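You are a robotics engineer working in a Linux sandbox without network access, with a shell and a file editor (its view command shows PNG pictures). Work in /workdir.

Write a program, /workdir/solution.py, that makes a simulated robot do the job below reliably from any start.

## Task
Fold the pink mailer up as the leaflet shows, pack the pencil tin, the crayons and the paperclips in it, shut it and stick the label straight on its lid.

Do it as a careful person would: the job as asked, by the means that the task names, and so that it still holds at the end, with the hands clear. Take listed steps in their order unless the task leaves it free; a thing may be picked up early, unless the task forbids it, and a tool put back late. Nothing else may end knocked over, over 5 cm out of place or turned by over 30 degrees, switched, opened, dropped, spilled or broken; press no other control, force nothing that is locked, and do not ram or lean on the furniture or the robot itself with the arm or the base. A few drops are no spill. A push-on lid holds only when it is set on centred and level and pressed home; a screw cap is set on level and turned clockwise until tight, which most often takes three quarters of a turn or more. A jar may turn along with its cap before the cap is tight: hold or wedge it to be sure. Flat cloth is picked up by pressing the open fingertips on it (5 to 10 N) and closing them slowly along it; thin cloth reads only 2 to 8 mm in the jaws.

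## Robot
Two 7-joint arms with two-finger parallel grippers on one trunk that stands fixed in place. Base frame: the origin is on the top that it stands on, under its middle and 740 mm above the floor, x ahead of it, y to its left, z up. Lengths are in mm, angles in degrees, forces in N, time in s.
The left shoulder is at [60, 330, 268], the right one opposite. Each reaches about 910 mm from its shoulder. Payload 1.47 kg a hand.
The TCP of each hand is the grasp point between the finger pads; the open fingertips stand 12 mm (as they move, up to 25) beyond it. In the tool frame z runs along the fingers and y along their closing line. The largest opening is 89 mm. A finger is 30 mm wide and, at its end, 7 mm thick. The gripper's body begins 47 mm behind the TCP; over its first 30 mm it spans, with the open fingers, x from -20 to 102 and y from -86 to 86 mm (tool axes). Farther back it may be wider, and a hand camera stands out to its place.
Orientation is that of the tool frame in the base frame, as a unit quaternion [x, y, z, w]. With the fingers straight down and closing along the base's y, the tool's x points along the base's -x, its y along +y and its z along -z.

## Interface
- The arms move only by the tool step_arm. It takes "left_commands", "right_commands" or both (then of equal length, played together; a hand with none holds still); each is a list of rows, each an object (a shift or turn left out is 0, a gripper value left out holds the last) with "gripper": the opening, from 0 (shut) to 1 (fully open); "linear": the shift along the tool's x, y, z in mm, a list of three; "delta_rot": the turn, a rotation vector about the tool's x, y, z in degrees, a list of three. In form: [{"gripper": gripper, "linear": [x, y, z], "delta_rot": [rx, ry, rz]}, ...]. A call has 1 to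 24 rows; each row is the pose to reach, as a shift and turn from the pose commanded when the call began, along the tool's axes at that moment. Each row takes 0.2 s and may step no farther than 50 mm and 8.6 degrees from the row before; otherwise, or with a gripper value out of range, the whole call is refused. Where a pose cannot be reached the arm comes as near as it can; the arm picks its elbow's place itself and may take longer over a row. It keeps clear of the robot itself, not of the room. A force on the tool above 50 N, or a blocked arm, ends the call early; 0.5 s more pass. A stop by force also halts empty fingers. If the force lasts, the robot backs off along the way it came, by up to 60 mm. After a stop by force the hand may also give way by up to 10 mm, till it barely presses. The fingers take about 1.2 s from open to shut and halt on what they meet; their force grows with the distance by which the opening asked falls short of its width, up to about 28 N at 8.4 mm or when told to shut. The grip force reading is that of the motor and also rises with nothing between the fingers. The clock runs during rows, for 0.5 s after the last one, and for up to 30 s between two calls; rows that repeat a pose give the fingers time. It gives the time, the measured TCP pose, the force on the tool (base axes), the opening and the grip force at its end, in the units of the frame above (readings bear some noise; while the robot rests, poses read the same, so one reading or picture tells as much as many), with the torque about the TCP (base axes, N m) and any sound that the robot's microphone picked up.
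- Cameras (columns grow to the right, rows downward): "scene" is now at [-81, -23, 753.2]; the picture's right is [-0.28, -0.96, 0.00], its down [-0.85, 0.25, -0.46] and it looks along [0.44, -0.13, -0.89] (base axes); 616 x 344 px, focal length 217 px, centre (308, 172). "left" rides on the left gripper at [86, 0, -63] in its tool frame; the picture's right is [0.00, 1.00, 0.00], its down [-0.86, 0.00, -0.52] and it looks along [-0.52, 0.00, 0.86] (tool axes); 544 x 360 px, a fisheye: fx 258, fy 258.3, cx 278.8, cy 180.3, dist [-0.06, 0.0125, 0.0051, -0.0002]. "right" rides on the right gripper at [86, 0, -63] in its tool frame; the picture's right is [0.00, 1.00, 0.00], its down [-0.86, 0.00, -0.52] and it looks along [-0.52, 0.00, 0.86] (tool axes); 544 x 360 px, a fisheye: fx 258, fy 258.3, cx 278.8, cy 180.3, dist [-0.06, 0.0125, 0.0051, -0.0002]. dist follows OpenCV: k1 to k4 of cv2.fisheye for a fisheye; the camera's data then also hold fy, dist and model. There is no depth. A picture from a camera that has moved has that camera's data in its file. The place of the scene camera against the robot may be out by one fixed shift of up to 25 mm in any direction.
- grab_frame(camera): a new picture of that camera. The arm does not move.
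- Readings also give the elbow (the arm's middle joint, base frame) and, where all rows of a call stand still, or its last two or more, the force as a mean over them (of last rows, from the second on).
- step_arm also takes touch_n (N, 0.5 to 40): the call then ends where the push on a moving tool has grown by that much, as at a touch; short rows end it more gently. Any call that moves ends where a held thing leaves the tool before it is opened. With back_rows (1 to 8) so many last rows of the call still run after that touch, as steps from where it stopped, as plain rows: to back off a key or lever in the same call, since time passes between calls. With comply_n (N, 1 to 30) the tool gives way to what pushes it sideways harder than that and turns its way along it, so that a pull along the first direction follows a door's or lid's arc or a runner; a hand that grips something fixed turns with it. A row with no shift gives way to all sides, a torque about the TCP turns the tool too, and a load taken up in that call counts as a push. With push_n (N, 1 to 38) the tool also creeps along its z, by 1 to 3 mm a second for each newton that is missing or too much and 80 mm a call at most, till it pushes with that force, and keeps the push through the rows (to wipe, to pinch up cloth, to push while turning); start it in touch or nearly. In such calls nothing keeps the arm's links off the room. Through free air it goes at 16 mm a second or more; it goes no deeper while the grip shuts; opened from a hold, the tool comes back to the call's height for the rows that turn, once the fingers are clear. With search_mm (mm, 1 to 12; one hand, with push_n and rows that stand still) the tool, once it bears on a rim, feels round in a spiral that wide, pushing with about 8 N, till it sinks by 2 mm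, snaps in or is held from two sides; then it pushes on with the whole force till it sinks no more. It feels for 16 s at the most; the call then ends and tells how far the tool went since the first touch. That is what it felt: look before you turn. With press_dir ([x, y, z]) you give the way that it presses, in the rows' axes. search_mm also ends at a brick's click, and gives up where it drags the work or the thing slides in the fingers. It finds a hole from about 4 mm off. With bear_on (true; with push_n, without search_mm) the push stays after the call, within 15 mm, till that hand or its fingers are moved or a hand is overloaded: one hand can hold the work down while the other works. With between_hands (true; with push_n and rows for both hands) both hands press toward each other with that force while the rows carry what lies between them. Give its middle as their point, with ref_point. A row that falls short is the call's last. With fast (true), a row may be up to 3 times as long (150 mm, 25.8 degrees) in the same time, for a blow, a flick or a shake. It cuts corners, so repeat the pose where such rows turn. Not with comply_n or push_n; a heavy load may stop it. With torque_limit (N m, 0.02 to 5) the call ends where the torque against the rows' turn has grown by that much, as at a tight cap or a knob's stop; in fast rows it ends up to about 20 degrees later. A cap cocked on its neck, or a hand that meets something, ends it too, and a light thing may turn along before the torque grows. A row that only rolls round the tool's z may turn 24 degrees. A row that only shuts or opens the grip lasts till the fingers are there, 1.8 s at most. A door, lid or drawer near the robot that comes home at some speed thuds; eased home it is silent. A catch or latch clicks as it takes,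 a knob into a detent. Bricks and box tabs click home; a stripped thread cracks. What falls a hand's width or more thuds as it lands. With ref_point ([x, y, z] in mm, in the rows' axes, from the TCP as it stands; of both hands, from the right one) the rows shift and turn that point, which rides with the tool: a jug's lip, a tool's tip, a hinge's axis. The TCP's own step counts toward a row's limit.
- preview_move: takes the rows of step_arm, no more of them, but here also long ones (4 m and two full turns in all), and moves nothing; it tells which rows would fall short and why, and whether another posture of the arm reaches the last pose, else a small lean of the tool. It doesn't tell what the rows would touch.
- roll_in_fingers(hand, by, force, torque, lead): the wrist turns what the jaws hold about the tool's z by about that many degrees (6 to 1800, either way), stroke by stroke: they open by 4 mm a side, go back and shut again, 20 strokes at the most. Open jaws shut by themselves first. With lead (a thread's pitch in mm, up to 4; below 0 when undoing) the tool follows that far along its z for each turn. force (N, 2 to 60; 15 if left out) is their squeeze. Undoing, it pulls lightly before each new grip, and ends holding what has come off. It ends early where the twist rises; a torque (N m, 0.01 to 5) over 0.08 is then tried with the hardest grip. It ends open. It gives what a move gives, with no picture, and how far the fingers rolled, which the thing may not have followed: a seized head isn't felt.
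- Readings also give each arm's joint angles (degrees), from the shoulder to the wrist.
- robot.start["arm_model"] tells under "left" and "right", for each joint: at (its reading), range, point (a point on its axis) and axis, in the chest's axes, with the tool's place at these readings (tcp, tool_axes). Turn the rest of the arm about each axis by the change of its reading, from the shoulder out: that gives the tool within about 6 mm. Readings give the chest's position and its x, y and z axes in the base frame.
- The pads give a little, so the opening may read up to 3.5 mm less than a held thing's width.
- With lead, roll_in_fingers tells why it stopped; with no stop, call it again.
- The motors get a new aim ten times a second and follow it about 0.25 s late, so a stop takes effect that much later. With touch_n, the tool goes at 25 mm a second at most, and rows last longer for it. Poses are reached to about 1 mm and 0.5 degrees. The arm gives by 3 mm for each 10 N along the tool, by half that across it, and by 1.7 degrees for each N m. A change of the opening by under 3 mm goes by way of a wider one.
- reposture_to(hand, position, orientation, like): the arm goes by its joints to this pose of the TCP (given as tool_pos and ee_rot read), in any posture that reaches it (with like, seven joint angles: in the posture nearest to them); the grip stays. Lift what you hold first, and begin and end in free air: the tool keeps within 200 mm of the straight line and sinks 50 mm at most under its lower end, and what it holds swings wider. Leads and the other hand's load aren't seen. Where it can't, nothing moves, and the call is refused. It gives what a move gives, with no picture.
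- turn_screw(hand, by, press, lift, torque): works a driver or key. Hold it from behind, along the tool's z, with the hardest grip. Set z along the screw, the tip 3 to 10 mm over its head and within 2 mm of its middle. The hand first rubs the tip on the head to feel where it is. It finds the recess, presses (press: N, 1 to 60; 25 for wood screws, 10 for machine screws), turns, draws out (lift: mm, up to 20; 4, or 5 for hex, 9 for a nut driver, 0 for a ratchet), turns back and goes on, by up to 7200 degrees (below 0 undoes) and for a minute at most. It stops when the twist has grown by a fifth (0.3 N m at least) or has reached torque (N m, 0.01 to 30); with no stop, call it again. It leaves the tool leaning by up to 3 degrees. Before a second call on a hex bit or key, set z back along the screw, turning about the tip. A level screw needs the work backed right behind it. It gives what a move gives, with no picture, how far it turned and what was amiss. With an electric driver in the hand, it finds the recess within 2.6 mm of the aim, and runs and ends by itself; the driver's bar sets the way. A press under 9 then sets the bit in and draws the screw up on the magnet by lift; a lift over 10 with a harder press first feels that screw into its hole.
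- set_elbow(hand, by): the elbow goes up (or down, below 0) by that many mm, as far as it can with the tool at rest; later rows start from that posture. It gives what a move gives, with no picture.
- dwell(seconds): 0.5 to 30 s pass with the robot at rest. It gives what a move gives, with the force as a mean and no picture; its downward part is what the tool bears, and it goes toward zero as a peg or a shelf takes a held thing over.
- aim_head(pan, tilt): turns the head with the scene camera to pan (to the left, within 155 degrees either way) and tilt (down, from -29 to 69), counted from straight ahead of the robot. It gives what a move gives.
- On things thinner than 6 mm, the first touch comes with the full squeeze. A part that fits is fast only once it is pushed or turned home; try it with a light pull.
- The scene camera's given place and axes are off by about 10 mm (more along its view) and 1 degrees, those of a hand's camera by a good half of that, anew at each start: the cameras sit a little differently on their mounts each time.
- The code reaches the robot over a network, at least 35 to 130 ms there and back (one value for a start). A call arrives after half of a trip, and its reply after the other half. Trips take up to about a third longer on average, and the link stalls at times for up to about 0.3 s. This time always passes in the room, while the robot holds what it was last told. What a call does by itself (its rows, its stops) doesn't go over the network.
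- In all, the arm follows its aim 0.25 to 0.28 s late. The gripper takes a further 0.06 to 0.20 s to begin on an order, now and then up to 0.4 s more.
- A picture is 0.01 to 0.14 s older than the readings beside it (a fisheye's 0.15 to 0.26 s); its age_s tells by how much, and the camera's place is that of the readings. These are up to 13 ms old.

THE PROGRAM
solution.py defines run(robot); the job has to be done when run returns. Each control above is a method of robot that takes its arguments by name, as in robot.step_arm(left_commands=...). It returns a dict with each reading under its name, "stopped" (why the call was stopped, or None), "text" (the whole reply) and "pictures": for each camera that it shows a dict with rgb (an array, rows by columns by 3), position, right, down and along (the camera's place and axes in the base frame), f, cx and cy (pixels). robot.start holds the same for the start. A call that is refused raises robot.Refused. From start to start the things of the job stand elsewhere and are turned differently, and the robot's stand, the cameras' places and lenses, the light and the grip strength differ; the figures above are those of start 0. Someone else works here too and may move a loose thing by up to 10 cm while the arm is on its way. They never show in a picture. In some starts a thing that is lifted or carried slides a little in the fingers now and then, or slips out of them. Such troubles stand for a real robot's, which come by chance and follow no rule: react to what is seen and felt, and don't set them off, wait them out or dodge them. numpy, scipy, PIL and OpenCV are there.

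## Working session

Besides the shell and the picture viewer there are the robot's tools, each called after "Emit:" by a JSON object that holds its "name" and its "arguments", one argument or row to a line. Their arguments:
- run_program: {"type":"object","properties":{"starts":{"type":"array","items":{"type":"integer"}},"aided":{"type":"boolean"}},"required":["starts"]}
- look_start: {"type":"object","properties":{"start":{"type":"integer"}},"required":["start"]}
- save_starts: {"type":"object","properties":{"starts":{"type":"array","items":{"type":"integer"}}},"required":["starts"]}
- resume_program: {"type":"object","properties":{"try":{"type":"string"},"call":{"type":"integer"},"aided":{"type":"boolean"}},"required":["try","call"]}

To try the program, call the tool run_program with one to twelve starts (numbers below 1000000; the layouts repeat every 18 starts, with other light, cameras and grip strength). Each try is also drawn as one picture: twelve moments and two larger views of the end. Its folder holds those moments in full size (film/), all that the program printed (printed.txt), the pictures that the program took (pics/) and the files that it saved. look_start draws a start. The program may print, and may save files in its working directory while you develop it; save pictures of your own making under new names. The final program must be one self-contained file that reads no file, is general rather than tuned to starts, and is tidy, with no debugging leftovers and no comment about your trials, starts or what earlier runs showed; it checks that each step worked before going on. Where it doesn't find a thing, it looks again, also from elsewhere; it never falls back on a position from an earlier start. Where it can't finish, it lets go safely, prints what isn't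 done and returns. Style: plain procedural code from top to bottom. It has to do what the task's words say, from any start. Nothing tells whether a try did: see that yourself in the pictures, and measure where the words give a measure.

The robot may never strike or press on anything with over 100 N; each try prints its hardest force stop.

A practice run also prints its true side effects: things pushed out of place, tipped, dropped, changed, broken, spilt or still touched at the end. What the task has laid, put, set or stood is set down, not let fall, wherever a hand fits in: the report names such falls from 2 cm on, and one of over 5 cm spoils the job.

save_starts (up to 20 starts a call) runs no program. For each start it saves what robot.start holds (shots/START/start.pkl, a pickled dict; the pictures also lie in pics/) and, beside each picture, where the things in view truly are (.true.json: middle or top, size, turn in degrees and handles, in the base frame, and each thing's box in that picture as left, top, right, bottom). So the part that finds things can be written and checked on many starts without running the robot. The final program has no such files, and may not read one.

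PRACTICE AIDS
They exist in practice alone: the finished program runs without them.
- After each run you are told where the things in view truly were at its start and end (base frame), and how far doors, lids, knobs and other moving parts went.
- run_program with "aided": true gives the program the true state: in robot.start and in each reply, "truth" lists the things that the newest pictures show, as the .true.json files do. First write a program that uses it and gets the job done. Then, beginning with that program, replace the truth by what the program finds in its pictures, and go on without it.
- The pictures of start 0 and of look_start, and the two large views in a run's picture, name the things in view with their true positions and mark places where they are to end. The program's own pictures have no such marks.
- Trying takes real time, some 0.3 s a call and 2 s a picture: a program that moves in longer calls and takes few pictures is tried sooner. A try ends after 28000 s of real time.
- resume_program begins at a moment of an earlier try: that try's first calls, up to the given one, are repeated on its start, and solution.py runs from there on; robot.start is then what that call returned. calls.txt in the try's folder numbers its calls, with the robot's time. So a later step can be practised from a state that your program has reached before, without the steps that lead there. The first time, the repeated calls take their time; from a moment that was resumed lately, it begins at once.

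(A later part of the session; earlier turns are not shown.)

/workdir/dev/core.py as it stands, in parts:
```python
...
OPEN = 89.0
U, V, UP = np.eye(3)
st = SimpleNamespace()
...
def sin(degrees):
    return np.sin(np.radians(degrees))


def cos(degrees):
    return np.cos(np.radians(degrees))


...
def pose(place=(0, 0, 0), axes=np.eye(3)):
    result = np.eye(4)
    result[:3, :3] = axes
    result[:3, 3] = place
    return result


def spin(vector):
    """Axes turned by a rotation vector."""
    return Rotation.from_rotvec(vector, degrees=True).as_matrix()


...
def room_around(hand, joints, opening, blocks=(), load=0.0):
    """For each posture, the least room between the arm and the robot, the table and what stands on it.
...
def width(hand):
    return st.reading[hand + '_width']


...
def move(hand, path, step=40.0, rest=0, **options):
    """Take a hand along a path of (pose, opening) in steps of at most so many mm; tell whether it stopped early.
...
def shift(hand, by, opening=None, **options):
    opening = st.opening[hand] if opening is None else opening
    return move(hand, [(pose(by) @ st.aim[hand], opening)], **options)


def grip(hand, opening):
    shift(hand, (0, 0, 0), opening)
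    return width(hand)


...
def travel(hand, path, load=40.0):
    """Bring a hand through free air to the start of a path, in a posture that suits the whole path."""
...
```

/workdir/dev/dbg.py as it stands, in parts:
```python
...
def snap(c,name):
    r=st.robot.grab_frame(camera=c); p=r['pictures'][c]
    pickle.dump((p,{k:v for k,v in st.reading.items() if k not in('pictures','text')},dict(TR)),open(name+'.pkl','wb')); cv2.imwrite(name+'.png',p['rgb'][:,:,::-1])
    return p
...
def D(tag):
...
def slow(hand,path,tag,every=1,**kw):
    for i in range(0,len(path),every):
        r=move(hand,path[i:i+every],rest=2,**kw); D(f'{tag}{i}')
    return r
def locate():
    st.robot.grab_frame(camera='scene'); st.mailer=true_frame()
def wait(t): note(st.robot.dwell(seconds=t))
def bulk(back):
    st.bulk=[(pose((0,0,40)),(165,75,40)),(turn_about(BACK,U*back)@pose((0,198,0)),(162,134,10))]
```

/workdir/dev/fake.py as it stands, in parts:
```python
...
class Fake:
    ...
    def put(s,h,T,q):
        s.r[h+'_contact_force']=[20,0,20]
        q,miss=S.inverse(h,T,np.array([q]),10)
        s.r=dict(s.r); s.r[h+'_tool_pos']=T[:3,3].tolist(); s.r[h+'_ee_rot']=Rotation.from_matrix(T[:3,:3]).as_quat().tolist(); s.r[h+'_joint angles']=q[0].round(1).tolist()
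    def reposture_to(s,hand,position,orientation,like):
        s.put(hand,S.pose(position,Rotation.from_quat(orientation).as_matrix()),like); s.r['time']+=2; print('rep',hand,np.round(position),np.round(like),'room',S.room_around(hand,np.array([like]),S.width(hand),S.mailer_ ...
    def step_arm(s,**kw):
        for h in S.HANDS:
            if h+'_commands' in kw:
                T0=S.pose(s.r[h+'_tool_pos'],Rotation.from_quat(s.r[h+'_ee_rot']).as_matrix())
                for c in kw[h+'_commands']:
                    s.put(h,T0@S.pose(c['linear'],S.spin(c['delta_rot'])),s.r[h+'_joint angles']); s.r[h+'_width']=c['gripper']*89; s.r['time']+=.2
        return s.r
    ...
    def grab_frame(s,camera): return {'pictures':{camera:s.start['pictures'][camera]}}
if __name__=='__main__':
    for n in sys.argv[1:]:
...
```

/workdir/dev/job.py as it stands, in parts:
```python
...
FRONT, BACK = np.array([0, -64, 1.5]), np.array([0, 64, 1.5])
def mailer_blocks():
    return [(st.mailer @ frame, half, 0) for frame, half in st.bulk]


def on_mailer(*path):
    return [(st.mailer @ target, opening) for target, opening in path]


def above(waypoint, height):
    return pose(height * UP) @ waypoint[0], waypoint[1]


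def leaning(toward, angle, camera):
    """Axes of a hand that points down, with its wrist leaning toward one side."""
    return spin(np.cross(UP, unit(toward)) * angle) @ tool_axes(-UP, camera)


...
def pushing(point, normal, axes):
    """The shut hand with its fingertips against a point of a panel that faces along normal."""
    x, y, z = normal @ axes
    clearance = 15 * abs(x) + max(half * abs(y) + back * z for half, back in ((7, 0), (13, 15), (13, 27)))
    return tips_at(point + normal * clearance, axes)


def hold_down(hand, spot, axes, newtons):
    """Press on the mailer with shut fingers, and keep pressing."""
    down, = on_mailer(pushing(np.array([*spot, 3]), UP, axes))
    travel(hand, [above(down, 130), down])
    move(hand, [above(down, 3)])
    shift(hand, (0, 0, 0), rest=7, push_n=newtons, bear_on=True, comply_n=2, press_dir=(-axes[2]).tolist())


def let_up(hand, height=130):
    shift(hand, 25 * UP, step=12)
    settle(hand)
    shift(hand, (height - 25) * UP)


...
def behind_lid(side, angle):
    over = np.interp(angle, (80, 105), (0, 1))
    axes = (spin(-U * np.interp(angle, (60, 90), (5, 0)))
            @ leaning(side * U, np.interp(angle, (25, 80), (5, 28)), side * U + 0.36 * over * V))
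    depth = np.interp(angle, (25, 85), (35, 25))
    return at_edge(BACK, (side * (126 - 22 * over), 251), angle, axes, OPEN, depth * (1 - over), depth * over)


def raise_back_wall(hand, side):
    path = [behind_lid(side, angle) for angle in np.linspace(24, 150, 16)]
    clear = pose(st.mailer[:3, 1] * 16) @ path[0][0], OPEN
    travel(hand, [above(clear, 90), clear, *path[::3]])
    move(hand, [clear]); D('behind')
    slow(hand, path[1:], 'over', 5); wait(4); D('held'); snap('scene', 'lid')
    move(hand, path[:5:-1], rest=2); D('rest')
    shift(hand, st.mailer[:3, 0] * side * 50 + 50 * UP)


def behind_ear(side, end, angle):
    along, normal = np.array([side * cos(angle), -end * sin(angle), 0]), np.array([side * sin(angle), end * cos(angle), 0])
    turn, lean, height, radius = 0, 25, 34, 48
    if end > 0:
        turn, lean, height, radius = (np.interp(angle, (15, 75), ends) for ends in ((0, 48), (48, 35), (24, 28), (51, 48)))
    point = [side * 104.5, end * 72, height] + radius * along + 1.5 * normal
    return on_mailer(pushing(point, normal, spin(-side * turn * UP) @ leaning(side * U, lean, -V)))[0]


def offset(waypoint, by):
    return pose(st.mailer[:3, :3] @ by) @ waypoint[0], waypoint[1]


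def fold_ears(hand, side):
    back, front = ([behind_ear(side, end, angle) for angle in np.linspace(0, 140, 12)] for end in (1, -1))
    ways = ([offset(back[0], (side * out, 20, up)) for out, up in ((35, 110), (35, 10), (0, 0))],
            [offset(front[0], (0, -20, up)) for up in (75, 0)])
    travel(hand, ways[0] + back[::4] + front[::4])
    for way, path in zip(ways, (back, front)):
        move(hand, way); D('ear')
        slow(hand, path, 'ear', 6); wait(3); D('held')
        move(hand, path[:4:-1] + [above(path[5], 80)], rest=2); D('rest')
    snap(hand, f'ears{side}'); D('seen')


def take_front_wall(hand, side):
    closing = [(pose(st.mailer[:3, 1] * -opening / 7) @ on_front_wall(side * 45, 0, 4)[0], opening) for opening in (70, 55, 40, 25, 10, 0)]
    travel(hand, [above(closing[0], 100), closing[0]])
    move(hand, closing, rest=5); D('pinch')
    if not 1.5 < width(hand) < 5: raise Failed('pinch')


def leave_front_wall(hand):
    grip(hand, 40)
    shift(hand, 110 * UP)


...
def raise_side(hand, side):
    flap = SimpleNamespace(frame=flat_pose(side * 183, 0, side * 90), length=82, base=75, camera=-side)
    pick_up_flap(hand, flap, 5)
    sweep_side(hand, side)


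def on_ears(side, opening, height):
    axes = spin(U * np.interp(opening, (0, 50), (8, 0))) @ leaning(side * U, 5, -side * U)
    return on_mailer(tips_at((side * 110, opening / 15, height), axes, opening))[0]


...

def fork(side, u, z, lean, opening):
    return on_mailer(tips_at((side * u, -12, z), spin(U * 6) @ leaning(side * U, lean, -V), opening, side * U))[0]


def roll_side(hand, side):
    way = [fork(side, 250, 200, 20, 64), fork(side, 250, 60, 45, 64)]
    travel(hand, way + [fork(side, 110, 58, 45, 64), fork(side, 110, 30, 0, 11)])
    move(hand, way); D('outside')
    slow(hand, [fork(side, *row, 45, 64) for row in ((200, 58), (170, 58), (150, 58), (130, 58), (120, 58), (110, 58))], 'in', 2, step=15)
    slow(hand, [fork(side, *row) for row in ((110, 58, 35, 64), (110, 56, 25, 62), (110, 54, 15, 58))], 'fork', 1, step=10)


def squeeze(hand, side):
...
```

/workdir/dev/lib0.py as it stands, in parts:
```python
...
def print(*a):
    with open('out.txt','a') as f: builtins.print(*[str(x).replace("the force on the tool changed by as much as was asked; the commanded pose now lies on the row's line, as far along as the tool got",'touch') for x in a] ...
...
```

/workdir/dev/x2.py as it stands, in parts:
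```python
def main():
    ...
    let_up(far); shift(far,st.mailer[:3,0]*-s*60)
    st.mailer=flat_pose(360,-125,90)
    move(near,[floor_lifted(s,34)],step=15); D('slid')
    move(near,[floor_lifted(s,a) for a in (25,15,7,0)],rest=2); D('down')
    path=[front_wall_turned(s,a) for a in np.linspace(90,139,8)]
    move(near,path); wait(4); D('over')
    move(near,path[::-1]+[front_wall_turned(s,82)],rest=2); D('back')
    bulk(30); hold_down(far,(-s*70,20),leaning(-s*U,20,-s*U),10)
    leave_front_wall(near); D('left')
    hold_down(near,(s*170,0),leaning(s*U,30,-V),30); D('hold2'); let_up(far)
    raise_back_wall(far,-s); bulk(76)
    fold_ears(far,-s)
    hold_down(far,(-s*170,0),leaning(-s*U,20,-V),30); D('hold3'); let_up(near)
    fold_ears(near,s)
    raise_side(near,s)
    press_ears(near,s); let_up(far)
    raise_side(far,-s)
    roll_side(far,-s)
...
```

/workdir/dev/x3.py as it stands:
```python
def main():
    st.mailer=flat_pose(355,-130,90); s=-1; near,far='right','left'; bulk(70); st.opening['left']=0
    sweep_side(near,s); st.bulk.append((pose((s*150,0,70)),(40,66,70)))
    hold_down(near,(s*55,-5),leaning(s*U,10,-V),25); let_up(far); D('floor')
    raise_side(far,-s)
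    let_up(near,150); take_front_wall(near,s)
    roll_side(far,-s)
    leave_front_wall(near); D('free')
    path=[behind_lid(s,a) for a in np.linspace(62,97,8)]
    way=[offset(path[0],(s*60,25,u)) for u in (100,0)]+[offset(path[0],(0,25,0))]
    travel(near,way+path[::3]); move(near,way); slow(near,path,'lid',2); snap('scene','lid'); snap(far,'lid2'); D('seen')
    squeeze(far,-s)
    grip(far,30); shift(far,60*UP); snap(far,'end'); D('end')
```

```bash
cd /workdir && ./o 200 | (head -2; tail -n +19)
```

```text
16:24
runs/035_start0
#32 252s sweep9 d(-0.8,0.0,0.0) F73 B64 -fe76 -be76 -o50 -t13 -i10? -w19? +fe102 +be71? +o94 +t24 +i17 +w19? L[1.1,-1.0,0.8]w60 R[-2.2,1.2,25.6]w0
#35 258s left d(-0.8,-0.1,-0.1) F73 B64 -fe76 -be76 -o50 -t13 -i10 -w19? +fe102? +be71? +o94? +t12 +i8 +w19 L[0.6,-0.8,-0.3]w60 R[-2.0,1.2,27.3]w0
#41 269s pinch d(-1.0,0.0,0.0) F90 B65 L6? -fe86 -be76 -o46 -t13 -i10 -w19? +fe79? +be72? +o48? +t12 +i8 +w19 L[-0.0,-0.0,0.0]w60 R[0.0,-0.6,2.2]w3
#44 273s outside d(-1.0,0.7,0.1) F90 B64~ L6? -fe86 -be76 -o46 -t13 -i10 -w19? +fe86 +be72? +o46 +t12 +i8 +w19? L[-0.3,-0.4,-0.4]w64 R[-0.3,-0.8,2.6]w3
#45 275s in0 d(-1.3,0.2,0.2) F90 B65~ L6? -fe86 -be76? -o46 -t13 -i10? -w19? +fe89 +be83 +o77 +t14 +i9 +w19 L[0.6,-0.1,-0.1]w64 R[-1.4,0.4,3.1]w3
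#46 277s in2 d(-2.0,0.7,0.1) F90 B65~ L6? -fe86 -be76? -o46 -t13 -i10? -w19? +fe90 +be93 +o90 +t25 +i17 +w19 L[2.0,-0.5,1.2]w65 R[-1.8,0.6,3.2]w3
#47 278s in4 d(-2.0,0.7,0.1) F90 B65~ L6? -fe86 -be76? -o46 -t13 -i10? -w19? +fe90 +be95 +o90 +t37 +i20 +w19 L[2.0,-0.3,1.7]w65 R[-2.9,0.6,3.1]w3
#48 280s fork0 d(-2.0,0.7,0.1) F90 B65~ L6? -fe86 -be76? -o46 -t13 -i10? -w19? +fe90 +be97 +o90 +t48 +i21 +w19 L[2.4,-0.2,2.1]w65 R[-2.3,0.2,2.8]w3
#49 281s fork1 d(-1.6,0.7,0.4) F90 B64~ L6? -fe86 -be76? -o46 -t13 -i10? -w19? +fe90 +be96 +o90 +t44 +i42 +w19 L[0.9,-0.9,4.0]w64 R[-1.9,0.1,2.4]w3
#50 282s fork2 d(-1.6,0.7,0.4) F90 B65~ L6? -fe86 -be76 -o46 -t13 -i10? -w19? +fe90 +be95 +o90 +t35 +i64 +w19? L[1.4,0.3,5.8]w61 R[-1.4,0.3,2.2]w3
#52 285s free d(-1.5,0.8,0.3) F90 B65 L6 -fe86 -be76? -o46? -t13? -i10? -w19? +fe90 +be94 +o90 +t34 +i66 +w19 L[1.1,-0.2,5.3]w61 R[0.4,-0.1,-0.5]w40
#56 295s lid0 d(-1.4,0.8,0.3) F89 B65~ L6 -fe86? -be76 -o46? -t13? -i10 -w19 +fe90 +be94 +o90 +t33 +i69 +w19? L[1.2,-0.4,4.5]w60 R[-0.1,-0.4,0.1]w89
#57 297s lid2 d(-3.0,-2.1,1.7) z4 tilt1 F88 B65~ L17 -fe86? -be76 -o46? -t13? -i10 -w19 +fe90 +be94 +o90 +t32 +i69 +w19? L[0.9,-0.9,4.3]w60 R[-1.4,1.2,-0.1]w89
#58 298s lid4 d(-5.8,-16.8,9.9) F84 B65~ L21 -fe86? -be76? -o46? -t13? -i10? -w19 +fe90 +be94 +o90 +t32 +i71 +w19 L[0.8,-1.6,3.7]w60 R[-1.8,1.2,0.1]w89
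#59 300s lid6 d(-6.1,-30.0,17.3) F84 B66~ L27 -fe86? -be76? -o46? -t13? -i10? -w19 +fe90 +be94 +o90 +t31 +i72 +w19 L[1.1,-0.9,4.1]w60 R[-3.0,1.2,1.1]w89
#61 300s seen d(-6.1,-30.0,17.3) F84 B66~ L27 -fe86? -be76? -o46? -t13? -i10? -w19 +fe90 +be94 +o90 +t31 +i72 +w19 L[1.1,-0.9,4.1]w60 R[-3.0,1.2,1.1]w89
#62 301s fold0.0 d(-6.1,-30.0,17.3) F84 B66~ L26 -fe86? -be76? -o46? -t13? -i10? -w19 +fe90 +be94 +o90 +t31 +i72 +w19 L[1.4,-1.2,4.2]w60 R[-2.4,1.1,1.0]w89
#63 303s fold1.0 d(-5.7,-29.9,17.2) F83 B65~ L26 -fe86? -be76? -o46? -t13? -i10? -w19 +fe90 +be91 +o90 +t20 +i92 +w19 L[2.0,-0.4,9.2]w57 R[-0.8,1.5,-0.6]w89
#64 304s fold2.0 d(-5.7,-29.9,17.2) F83 B66~ L26 -fe86? -be76? -o46? -t13? -i10? -w19 +fe92 +be92 +o90 +t15 +i96 +w19 L[2.3,4.3,19.7]w55 R[-1.0,1.6,-0.2]w89
#65 306s fold3.0 d(-9.8,-26.1,14.2) F82 B76~ L13 -fe86? -be76? -o46? -t13? -i10 -w19 +fe90 +be92 +o90 +t28 +i78 +w19 L[3.1,0.6,9.8]w40 R[-1.0,0.4,1.3]w89
#66 307s fold4.0 d(-9.8,-26.0,14.0) F82 B76~ L13 -fe86? -be76? -o46? -t13? -i10 -w19 +fe89 +be90 +o89 +t28 +i82 +w19 L[1.0,2.5,12.7]w39 R[-0.8,-0.0,1.1]w89
#67 308s fold5.0 d(-9.8,-26.0,14.0) F81 B76~ L13 -fe86? -be76? -o46? -t13? -i10 -w19 +fe89 +be89 +o87 +t30 +i89 +w19 L[0.8,4.4,16.1]w40 R[-0.1,0.5,0.1]w89
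#68 309s fold6.0 d(-9.9,-26.0,13.9) z5 tilt2 F81? B77~ L13 -fe86? -be76 -o46? -t13? -i10 -w19 +fe89 +be88 +o87 +t31 +i87 +w19 L[-2.6,3.0,14.5]w39 R[0.0,0.7,0.0]w89
#69 315s squeezed d(-9.0,-26.3,13.7) z5 tilt2 F81? B77~ L13 -fe86? -be76 -o46? -t13? -i10 -w19 +fe89 +be88 +o86 +t31 +i87 +w19 L[-1.4,2.8,14.5]w39 R[0.1,0.2,0.0]w89
#70 315s seen d(-9.0,-26.3,13.7) z5 tilt2 F81? B77~ L13 -fe86? -be76 -o46? -t13? -i10 -w19 +fe89 +be88 +o86 +t31 +i87 +w19 L[-1.4,2.8,14.5]w39 R[0.1,0.2,0.0]w89
  #72 STOP stopped in row 2 (left hand): the held thing left the tool; the commanded pose is now the measured one
#74 319s end d(-20.6,-26.0,6.9) F81? B81~ L12 -fe86? -be76? -o46? -t13? -i10 -w19 +fe82 +be83 +o60 +t30 +i68 +w19 L[0.3,-0.5,1.6]w30 R[-0.2,0.7,0.4]w89
end 318.9 real 251 cpu 1
```

Emit:
{"name": "save_starts", "arguments": {
  "starts": [18,36,54]
}}

```text
shots/18: start.pkl, pics/000_scene.true.json, pics/000_right.true.json, pics/000_left.true.json
shots/36: start.pkl, pics/000_scene.true.json, pics/000_right.true.json, pics/000_left.true.json
shots/54: start.pkl, pics/000_scene.true.json, pics/000_right.true.json, pics/000_left.true.json
```

```bash
cd /workdir
python - <<'E'
import pickle
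for s in (0,18,36,54):
    d=pickle.load(open(f'shots/{s}/start.pkl','rb')); print(s,d['pictures']['scene']['position'],d['left_tool_pos'],d['right_tool_pos'])
E
```

```text
0 [-81.  -23.  753.2] [388.1, -53.0, 323.2] [68.3, -730.5, 278.8]
18 [-83.3 -26.6 752.3] [457.8, -67.6, 254.2] [68.3, -730.3, 247.9]
36 [-84.2 -23.9 751. ] [463.1, -3.7, 292.2] [68.4, -730.6, 332.3]
54 [-84.1 -28.2 752.2] [462.9, -0.1, 314.4] [68.4, -730.3, 278.9]
```

```bash
cd /workdir && python - <<'E'
s=open('dev/job.py').read()
a=s.index('def raise_back_wall'); b=s.index('def behind_ear')
s=s[:a]+'''def raise_back_wall(hand, side):
    path = [behind_lid(side, angle) for angle in np.linspace(24, 125, 13)]
    clear = pose(st.mailer[:3, 1] * 16) @ path[0][0], OPEN
    travel(hand, [above(clear, 90), clear, *path[::3]])
    move(hand, [clear]); D('behind')
    move(hand, path[1:], rest=5); D('held')
    move(hand, path[:4:-1] + [offset(path[5], (side * 70, 0, 30))]); D('rest')


def on_back(side, angle, radius, gap=0.0):
    along, normal = np.array([0, cos(angle), sin(angle)]), np.array([0, sin(angle), -cos(angle)])
    point = BACK + side * 30 * U + radius * along + (1.5 + gap) * normal
    return on_mailer(pushing(point, normal, leaning(V, 8, side * U)))[0]


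def crease_back_wall(hand, side, over):
    path = [on_back(side, angle, 246) for angle in np.linspace(45, 135, 10)]
    down = [on_back(side, 134, 110)] + [on_back(side, angle, 66) for angle in np.linspace(130, over, 6)]
    travel(hand, [above(path[0], 100), *path[::3], down[-1]])
    slow(hand, path, 'lid', 5); slow(hand, down, 'crease', 1, step=20); wait(4); D('held'); snap('scene', 'crease')
    move(hand, down[::-1] + path[:2:-1] + [above(path[3], 70)], rest=2); D('rest')


def right_back_wall(hand, side):
    path = [on_back(side, angle, 246) for angle in np.linspace(62, 94, 4)]
    travel(hand, [above(path[0], 80), *path[::3]])
    slow(hand, path, 'lid', 2)
    move(hand, path[:0:-1] + [above(path[1], 70)], rest=2); D('rest')


'''+s[b:]
s=s.replace("back, front = ([behind_ear(side, end, angle) for angle in np.linspace(0, 140, 12)] for end in (1, -1))",
 "back, front = ([behind_ear(side, end, angle) for angle in np.linspace(first, 153, 12)] for end, first in ((1, -35), (-1, 0)))")
s=s.replace("[offset(back[0], (side * out, 20, up)) for out, up in ((35, 110), (35, 10), (0, 0))]","[offset(back[0], (side * out, 15, up)) for out, up in ((45, 110), (45, 10), (0, 0))]")
s=s.replace("move(hand, path[:4:-1] + [above(path[5], 80)], rest=2)","move(hand, path[:5:-1] + [offset(path[6], (side * 15, 0, 80))], rest=2)")
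a=s.index('def on_ears'); b=s.index('def fork')
s=s[:a]+s[b:]
open('dev/job.py','w').write(s)
s=open('dev/x2.py').read()
a=s.index("    hold_down(near,(s*170,0)")
s=s[:a]+'''    hold_down(near,(s*176,-15),leaning(s*U,30,-V),30); D('hold2'); let_up(far)
    raise_back_wall(far,-s); bulk(65)
    crease_back_wall(far,-s,{-67:156,-3:162,0:168}[int(st.robot.start['left_tool_pos'][1])]); bulk(88)
    fold_ears(far,-s)
    hold_down(far,(-s*170,0),leaning(-s*U,20,-V),30); D('hold3'); let_up(near)
    fold_ears(near,s)
    raise_side(near,s); st.bulk.append((pose((s*150,0,70)),(40,66,70)))
    hold_down(near,(s*55,-5),leaning(s*U,10,-V),25); let_up(far); D('floor')
    raise_side(far,-s); st.bulk.append((pose((-s*150,0,70)),(40,66,70)))
    right_back_wall(far,-s)
    let_up(near,150); take_front_wall(near,s)
    roll_side(far,-s)
    squeeze(far,-s)
    grip(far,30); shift(far,60*UP); snap(far,'end'); D('end')
'''
s=s.replace("hold_down(near,(s*55,-5),leaning(s*U,10,-V),25)","hold_down(near,(s*55,-2),spin(U*5)@leaning(s*U,10,-V),25)")
s=s.replace("    leave_front_wall(near); D('left')\n","    leave_front_wall(near); D('left'); locate()\n")
open('dev/x2.py','w').write(s)
E
./b core job dbg x2
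```

```text
16:27:02
```

Emit:
{"name": "run_program", "arguments": {
  "starts": [18,36,54],
  "aided": true
}}

```text
start 18: the program ran to its end; ended at 108 s after 53 calls; force stops 0; side effects: order box left side is still touched; picture: runs/037_start18/film.png
truly, at the start (base frame, mm): pink mailer middle [274.0, -97.0, 2.0], turned 91.0 degrees; pencil tin middle [30.0, -553.0, 8.0], turned -59.0 degrees; pink mailer inside top [270.0, -97.0, 3.0], turned 91.0 degrees; crayons middle [338.0, -481.0, 9.0], turned -88.0 degrees; paperclips middle [188.0, -430.0, 8.0], turned 61.0 degrees; label middle [266.0, 286.0, 75.0], turned 62.0 degrees; pink mailer front wall middle [376.0, -94.0, 2.0], turned to 0.0 degrees (shut 90.0, open 0.0); pink mailer right front ear middle [371.0, 39.0, 2.0], turned to -0.0 degrees (shut 90.0, open 0.0); pink mailer left front ear middle [378.0, -228.0, 2.0], turned to -0.0 degrees (shut 90.0, open 0.0); pink mailer right outer wall middle [271.0, 49.0, 2.0], turned to -0.0 degrees (shut 90.0, open 0.0); pink mailer right wall top middle [270.0, 90.0, 2.0], turned to 0.0 degrees (shut 90.0, open 0.0); pink mailer left outer wall middle [278.0, -243.0, 2.0], turned to -0.0 degrees (shut 90.0, open 0.0); pink mailer right inner wall middle [269.0, 130.0, 2.0], turned to 0.0 degrees (shut 90.0, open 0.0); pink mailer left wall top middle [279.0, -284.0, 2.0], turned to 0.0 degrees (shut 90.0, open 0.0); pink mailer back wall middle [173.0, -100.0, 2.0], turned to -0.0 degrees (shut 90.0, open 0.0); pink mailer right back ear middle [171.0, 34.0, 2.0], turned to 0.0 degrees (shut 90.0, open 0.0)
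truly, at the end (base frame, mm): pink mailer middle [364.0, -128.0, 2.0], turned 90.0 degrees; pencil tin middle [30.0, -553.0, 8.0], turned -59.0 degrees; pink mailer inside top [360.0, -128.0, 3.0], turned 90.0 degrees; crayons middle [338.0, -481.0, 9.0], turned -88.0 degrees; paperclips middle [188.0, -430.0, 8.0], turned 61.0 degrees; label middle [266.0, 286.0, 75.0], turned 62.0 degrees; pink mailer left wall top middle [363.0, -315.0, 1.0], turned to 1.5 degrees (shut 90.0, open 0.0); pink mailer left inner wall middle [363.0, -356.0, 2.0], turned to -0.0 degrees (shut 90.0, open 0.0); pink mailer left outer wall middle [363.0, -274.0, 1.0], turned to -0.1 degrees (shut 90.0, open 0.0); pink mailer left front ear middle [434.0, -263.0, 37.0], turned to -0.9 degrees (shut 90.0, open 0.0); pink mailer left back ear middle [278.0, -262.0, 31.0], turned to 0.0 degrees (shut 90.0, open 0.0); pink mailer right lid wing middle [219.0, -3.0, 113.0], turned to 1.4 degrees (shut 90.0, open 0.0); pink mailer right back ear middle [279.0, 6.0, 31.0], turned to 0.1 degrees (shut 90.0, open 0.0); pink mailer left lid wing middle [218.0, -253.0, 113.0], turned to 0.1 degrees (shut 90.0, open 0.0); pink mailer front wall middle [434.0, -129.0, 38.0], turned to 79.7 degrees (shut 90.0, open 0.0); pink mailer lid middle [218.0, -128.0, 112.0], turned to 0.7 degrees (shut 90.0, open 0.0)
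truly, parts that move: pink mailer front wall turns from 90 (shut) to 0 (open) degrees: 0 at the start, 0 to 139 on the way, 79.7 at the end; pink mailer right front ear turns from 90 (shut) to 0 (open) degrees: -0 at the start, -6.3 to -0 on the way, -0.9 at the end; pink mailer left front ear turns from 90 (shut) to 0 (open) degrees: -0 at the start, -6.3 to -0 on the way, -0.9 at the end; pink mailer right outer wall turns from 90 (shut) to 0 (open) degrees: -0 at the start, -0 to 1.3 on the way, 0 at the end; pink mailer right wall top turns from 90 (shut) to 0 (open) degrees: 0 at the start, 0 to 0.1 on the way, 0.1 at the end; pink mailer left outer wall turns from 90 (shut) to 0 (open) degrees: -0 at the start, -0.1 to 1.1 on the way, -0.1 at the end; pink mailer right inner wall turns from 90 (shut) to 0 (open) degrees: 0 at the start, 0 to 0.1 on the way, 0.1 at the end; pink mailer left wall top turns from 90 (shut) to 0 (open) degrees: 0 at the start, 0 to 1.5 on the way, 1.5 at the end

start 36: the program ran to its end; ended at 108 s after 52 calls; force stops 0; side effects: order box left side is still touched; picture: runs/037_start36/film.png
truly, at the start (base frame, mm): pink mailer middle [274.0, -97.0, 2.0], turned 91.0 degrees; pencil tin middle [30.0, -553.0, 8.0], turned -59.0 degrees; pink mailer inside top [270.0, -97.0, 3.0], turned 91.0 degrees; crayons middle [338.0, -481.0, 9.0], turned -88.0 degrees; paperclips middle [189.0, -430.0, 8.0], turned 61.0 degrees; label middle [266.0, 286.0, 75.0], turned 62.0 degrees; pink mailer right front ear middle [371.0, 39.0, 2.0], turned to -0.0 degrees (shut 90.0, open 0.0); pink mailer front wall middle [376.0, -94.0, 2.0], turned to 0.0 degrees (shut 90.0, open 0.0); pink mailer right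 outer wall middle [271.0, 49.0, 2.0], turned to -0.0 degrees (shut 90.0, open 0.0); pink mailer right wall top middle [270.0, 90.0, 2.0], turned to 0.0 degrees (shut 90.0, open 0.0); pink mailer right inner wall middle [269.0, 130.0, 2.0], turned to 0.0 degrees (shut 90.0, open 0.0); pink mailer left front ear middle [378.0, -228.0, 2.0], turned to -0.0 degrees (shut 90.0, open 0.0); pink mailer right back ear middle [171.0, 34.0, 2.0], turned to 0.0 degrees (shut 90.0, open 0.0); pink mailer left outer wall middle [278.0, -243.0, 2.0], turned to -0.0 degrees (shut 90.0, open 0.0); pink mailer back wall middle [173.0, -100.0, 2.0], turned to -0.0 degrees (shut 90.0, open 0.0); pink mailer left wall top middle [279.0, -284.0, 2.0], turned to 0.0 degrees (shut 90.0, open 0.0)
truly, at the end (base frame, mm): pink mailer middle [361.0, -127.0, 2.0], turned 89.0 degrees; pencil tin middle [30.0, -553.0, 8.0], turned -59.0 degrees; pink mailer inside top [357.0, -126.0, 3.0], turned 89.0 degrees; crayons middle [338.0, -481.0, 9.0], turned -88.0 degrees; paperclips middle [189.0, -430.0, 8.0], turned 61.0 degrees; label middle [266.0, 286.0, 75.0], turned 62.0 degrees; pink mailer left wall top middle [359.0, -313.0, 1.0], turned to 1.5 degrees (shut 90.0, open 0.0); pink mailer left inner wall middle [358.0, -354.0, 2.0], turned to -0.0 degrees (shut 90.0, open 0.0); pink mailer left outer wall middle [359.0, -273.0, 1.0], turned to -0.1 degrees (shut 90.0, open 0.0); pink mailer left front ear middle [430.0, -261.0, 37.0], turned to -0.9 degrees (shut 90.0, open 0.0); pink mailer right lid wing middle [218.0, 0.0, 114.0], turned to 1.4 degrees (shut 90.0, open 0.0); pink mailer left back ear middle [274.0, -259.0, 31.0], turned to 0.0 degrees (shut 90.0, open 0.0); pink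 mailer right back ear middle [277.0, 8.0, 31.0], turned to 0.1 degrees (shut 90.0, open 0.0); pink mailer left lid wing middle [215.0, -250.0, 113.0], turned to 0.1 degrees (shut 90.0, open 0.0); pink mailer front wall middle [431.0, -127.0, 38.0], turned to 79.6 degrees (shut 90.0, open 0.0); pink mailer right wall top middle [363.0, 60.0, 2.0], turned to 0.1 degrees (shut 90.0, open 0.0)
truly, parts that move: pink mailer right front ear turns from 90 (shut) to 0 (open) degrees: -0 at the start, -5.7 to -0 on the way, -0.9 at the end; pink mailer front wall turns from 90 (shut) to 0 (open) degrees: 0 at the start, 0 to 138.6 on the way, 79.6 at the end; pink mailer right outer wall turns from 90 (shut) to 0 (open) degrees: -0 at the start, -0 to 1.1 on the way, 0 at the end; pink mailer right wall top turns from 90 (shut) to 0 (open) degrees: 0 at the start, 0 to 0.1 on the way, 0.1 at the end; pink mailer right inner wall turns from 90 (shut) to 0 (open) degrees: 0 at the start, 0 to 0.1 on the way, 0.1 at the end; pink mailer left front ear turns from 90 (shut) to 0 (open) degrees: -0 at the start, -5.7 to -0 on the way, -0.9 at the end; pink mailer right back ear turns from 90 (shut) to 0 (open) degrees: 0 at the start, 0 to 0.1 on the way, 0.1 at the end; pink mailer left outer wall turns from 90 (shut) to 0 (open) degrees: -0 at the start, -0.1 to 1.1 on the way, -0.1 at the end

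start 54: the program ran to its end; ended at 107 s after 52 calls; force stops 0; side effects: order box left side is still touched; picture: runs/037_start54/film.png
truly, at the start (base frame, mm): pink mailer middle [274.0, -97.0, 2.0], turned 91.0 degrees; pencil tin middle [30.0, -553.0, 8.0], turned -59.0 degrees; pink mailer inside top [270.0, -97.0, 3.0], turned 91.0 degrees; crayons middle [338.0, -481.0, 9.0], turned -88.0 degrees; paperclips middle [189.0, -430.0, 8.0], turned 61.0 degrees; label middle [266.0, 286.0, 75.0], turned 62.0 degrees; pink mailer right front ear middle [371.0, 39.0, 2.0], turned to -0.0 degrees (shut 90.0, open 0.0); pink mailer front wall middle [376.0, -94.0, 2.0], turned to 0.0 degrees (shut 90.0, open 0.0); pink mailer right outer wall middle [271.0, 49.0, 2.0], turned to -0.0 degrees (shut 90.0, open 0.0); pink mailer right wall top middle [270.0, 90.0, 2.0], turned to 0.0 degrees (shut 90.0, open 0.0); pink mailer right inner wall middle [269.0, 130.0, 2.0], turned to 0.0 degrees (shut 90.0, open 0.0); pink mailer left front ear middle [378.0, -228.0, 2.0], turned to -0.0 degrees (shut 90.0, open 0.0); pink mailer right back ear middle [171.0, 34.0, 2.0], turned to 0.0 degrees (shut 90.0, open 0.0); pink mailer left outer wall middle [278.0, -243.0, 2.0], turned to -0.0 degrees (shut 90.0, open 0.0); pink mailer back wall middle [173.0, -100.0, 2.0], turned to -0.0 degrees (shut 90.0, open 0.0)
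truly, at the end (base frame, mm): pink mailer middle [364.0, -127.0, 2.0], turned 90.0 degrees; pencil tin middle [30.0, -553.0, 8.0], turned -59.0 degrees; pink mailer inside top [360.0, -127.0, 3.0], turned 90.0 degrees; crayons middle [338.0, -481.0, 9.0], turned -88.0 degrees; paperclips middle [189.0, -430.0, 8.0], turned 61.0 degrees; label middle [266.0, 286.0, 75.0], turned 62.0 degrees; pink mailer left wall top middle [362.0, -314.0, 1.0], turned to 1.5 degrees (shut 90.0, open 0.0); pink mailer left inner wall middle [362.0, -354.0, 2.0], turned to -0.0 degrees (shut 90.0, open 0.0); pink mailer left outer wall middle [363.0, -273.0, 1.0], turned to -0.1 degrees (shut 90.0, open 0.0); pink mailer left front ear middle [434.0, -261.0, 37.0], turned to -1.0 degrees (shut 90.0, open 0.0); pink mailer right lid wing middle [221.0, -1.0, 114.0], turned to 1.4 degrees (shut 90.0, open 0.0); pink mailer left back ear middle [278.0, -260.0, 31.0], turned to 0.2 degrees (shut 90.0, open 0.0); pink mailer right back ear middle [279.0, 7.0, 31.0], turned to 0.1 degrees (shut 90.0, open 0.0); pink mailer left lid wing middle [219.0, -251.0, 114.0], turned to 0.3 degrees (shut 90.0, open 0.0); pink mailer front wall middle [434.0, -128.0, 38.0], turned to 79.9 degrees (shut 90.0, open 0.0); pink mailer lid middle [220.0, -126.0, 113.0], turned to 0.7 degrees (shut 90.0, open 0.0)
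truly, parts that move: pink mailer right front ear turns from 90 (shut) to 0 (open) degrees: -0 at the start, -6.5 to -0 on the way, -1 at the end; pink mailer front wall turns from 90 (shut) to 0 (open) degrees: 0 at the start, 0 to 139.1 on the way, 79.9 at the end; pink mailer right outer wall turns from 90 (shut) to 0 (open) degrees: -0 at the start, -0 to 1.2 on the way, 0 at the end; pink mailer right wall top turns from 90 (shut) to 0 (open) degrees: 0 at the start, 0 to 0.1 on the way, 0.1 at the end; pink mailer right inner wall turns from 90 (shut) to 0 (open) degrees: 0 at the start, 0 to 0.1 on the way, 0.1 at the end; pink mailer left front ear turns from 90 (shut) to 0 (open) degrees: -0 at the start, -6.5 to -0 on the way, -1 at the end; pink mailer right back ear turns from 90 (shut) to 0 (open) degrees: 0 at the start, 0 to 0.1 on the way, 0.1 at the end; pink mailer left outer wall turns from 90 (shut) to 0 (open) degrees: -0 at the start, -0.1 to 1.4 on the way, -0.1 at the end
```

```bash
cd /workdir; ls runs | tail -3; tail -n +14 runs/036_start36/out.txt | sed -E 's/ [-+A-Z][a-z]*-?[0-9]+\?//g' | cut -c1-170
```

```text
037_start18
037_start36
037_start54tail: cannot open 'runs/036_start36/out.txt' for reading: No such file or directory
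```

```bash
cd /workdir && cat > o <<'E'
#!/bin/bash
# ./o [from-line] [start] [width]: out.txt of the last run without stale angles
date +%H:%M; cd /workdir; n=$(ls runs | sort -V | tail -1 | cut -d_ -f1)
for d in runs/${n}_start${2:-*}; do echo $d; tail -n ${1:-+1} $d/out.txt | sed -E 's/ [-+A-Z][a-z]*-?[0-9]+\?//g; s/(-?[0-9]+)\.[0-9]([],])/\1\2/g' | cut -c1-${3:-190}; done
E
./o 22 36
```

```text
16:31
runs/037_start36
#33 72s over d(-3,-2,0.5) F139 B30 -fe-6 +fe-6 L[0,-0,-0]w0 R[0,0,3]w3
#34 75s back d(-1,0,-0.3) F82 B28 L[-0,-0,-0]w0 R[0,-0,4]w3
#39 83s left d(-1,0,-0.3) F80 B28 L[0,0,10]w0 R[0,-0,0]w40
#45 93s hold2 d(-0,-0,0.1) B28 -t1 L[0,0,10]w0 R[1,3,23]w0
#50 101s behind d(-0,0,0.2) B27 -t1 L[0,0,-0]w89 R[-0,3,30]w0
#51 105s held d(-0,-2,-0.4) B120~ L7 -t1 L[0,0,0]w89 R[-0,1,29]w0
#52 108s rest d(-0,-1,-0.3) F80 B53~ -t2 +w1 L[0,0,0]w89 R[1,0,28]w0
Traceback (most recent call last):
  File "solution.py", line 635, in run
    try: main()
         ~~~~^^
  File "solution.py", line 700, in main
    crease_back_wall(far,-s,{-67:156,-3:162,0:168}[int(st.robot.start['left_tool_pos'][1])]); bulk(88)
    ~~~~~~~~~~~~~~~~^^^^^^^^^^^^^^^^^^^^^^^^^^^^^^^^^^^^^^^^^^^^^^^^^^^^^^^^^^^^^^^^^^^^^^^^
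  File "solution.py", line 480, in crease_back_wall
    travel(hand, [above(path[0], 100), *path[::3], down[-1]])
    ~~~~~~^^^^^^^^^^^^^^^^^^^^^^^^^^^^^^^^^^^^^^^^^^^^^^^^^^^
  File "solution.py", line 333, in travel
    raise Failed(f'the {hand} hand cannot reach its work')
<run_path>.Failed: the left hand cannot reach its work

end 108.1 real 197 cpu 1
```

```bash
cd /workdir && python - <<'E'
s=open('dev/job.py').read()
s=s.replace("np.linspace(24, 125, 13)","np.linspace(24, 138, 14)").replace("move(hand, path[1:], rest=5); D('held')","move(hand, path[1:], rest=10); D('held')")
s=s.replace("""    point = BACK + side * 30 * U + radius * along + (1.5 + gap) * normal
    return on_mailer(pushing(point, normal, leaning(V, 8, side * U)))[0]""","""    point = BACK + side * np.interp(radius, (66, 246), (25, 65)) * U + radius * along + 1.5 * normal
    return on_mailer(pushing(point, normal, leaning(V, np.interp(angle, (60, 125), (0, 8)), side * U)))[0]""").replace("def on_back(side, angle, radius, gap=0.0)","def on_back(side, angle, radius)")
s=s.replace("np.linspace(45, 135, 10)","np.linspace(56, 135, 10)").replace("path[:2:-1] + [above(path[3], 70)]","path[:1:-1] + [above(path[2], 70)]")
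open('dev/job.py','w').write(s)
s=open('dev/fake.py').read()
s=s.replace("        s.r[h+'_contact_force']=[20,0,20]\n","        d=T[:3,3]-s.r[h+'_tool_pos']\n        if np.linalg.norm(d)>.01: s.r[h+'_contact_force']=(-12*d/np.linalg.norm(d)).tolist()\n")
s=s.replace("c['gripper']*89;","max(3,c['gripper']*89);")
s=s.replace("; print('rep',hand,np.round(position),np.round(like),'room',S.room_around(hand,np.array([like]),S.width(hand),S.mailer_blocks() if hasattr(S.st,'mailer') else []).round())","")
s=s.replace("if __name__","""_rp=S.rate_postures
def rp(hand,path):
    q,m=_rp(hand,path); print(sys._getframe(2).f_code.co_name,hand,np.round(path[0][0][:3,3]),np.round(q[0]),'margin',round(m[0])); return q,m
S.rate_postures=rp; S.D=lambda t:None
if __name__""")
open('dev/fake.py','w').write(s)
E
./b core job dbg x2 && python dev/fake.py 36
```

```text
16:31:25
park right [ 400. -363.  340.] [ -5. -27.  -0. 124.  -0.  83.  -5.] margin 60
park left [400. 363. 340.] [ -5. -27.  -0. 124.  -0.  83.  -5.] margin 60
hold_down left [ 226. -102.  161.] [  89.   11.  -36.  120. -139.  -34.  -64.] margin 44
prise_front_wall right [ 378. -124.  125.] [ 32.  -7.   1. 142.   2.  47. 119.] margin 24
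hold_down left [340. -47. 161.] [ 84.  -4. -34. 138.  20.  31. 124.] margin 48
hold_down right [ 294. -285.  158.] [ -23.   -2.   -0.  144. -147.  -57.  132.] margin 50
raise_back_wall left [ 66.  22. 148.] [ 56. -36.  37. 159.  22.  48. 165.] margin -32
Traceback (most recent call last):
  File "/workdir/solution.py", line 635, in run
    try: main()
         ~~~~^^
  File "/workdir/solution.py", line 699, in main
    raise_back_wall(far,-s); bulk(65)
    ~~~~~~~~~~~~~~~^^^^^^^^
  File "/workdir/solution.py", line 465, in raise_back_wall
    travel(hand, [above(clear, 90), clear, *path[::3]])
    ~~~~~~^^^^^^^^^^^^^^^^^^^^^^^^^^^^^^^^^^^^^^^^^^^^^
  File "/workdir/solution.py", line 333, in travel
    raise Failed(f'the {hand} hand cannot reach its work')
solution.Failed: the left hand cannot reach its work

end 46.60000000000007 real 1 cpu 2
```

```bash
cd /workdir && sed -i "s/^S.rate_postures=rp; /_lo=S.locate; S.locate=lambda: hasattr(S.st,'mailer') or _lo()\nS.rate_postures=rp; /" dev/fake.py && python dev/fake.py 36 | tail -n +5
```

```text
hold_down left [340. -47. 161.] [ 84.  -4. -34. 138.  20.  31. 124.] margin 48
hold_down right [ 375. -313.  158.] [-16. -19.   0. 151.  33.  62. -35.] margin 49
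raise_back_wall left [155.  -1. 148.] [ 32. -30.  44. 154.  25.  45. 146.] margin 35
crease_back_wall left [136. -60. 314.] [  6. -35.  56. 118.  29.  85. 143.] margin 30
fold_ears left [219.  67. 150.] [  87.  -27.  -77.  166. -118.  -24.  131.] margin 23
hold_down left [360.  53. 158.] [ 56. -14. -19. 148.  20.  35.  22.] margin 46
fold_ears right [ 219. -317.  150.] [ -33.    7.  -18.  152. -148.  -66.  102.] margin 37
pick_up_flap right [ 360. -354.  125.] [ -5. -24.  -1. 159.   3.  46.  -9.] margin 30
hold_down right [ 364. -184.  159.] [ 19. -20.   0. 149.  14.  53.  11.] margin 47
pick_up_flap left [360. 104. 125.] [ 36. -10.  -1. 147.   4.  42.  33.] margin 45
right_back_wall left [158. -60. 311.] [ 16. -25.  49. 118.  19.  79. 149.] margin 46
take_front_wall right [ 434. -172.  170.] [ 22.  -9.  -0. 137.   5.  50. 108.] margin 60
roll_side left [375. 102. 230.] [ 25. -18.   0. 138.  24.  59.  14.] margin 55
end 195.5999999999982 real 5 cpu 5
```

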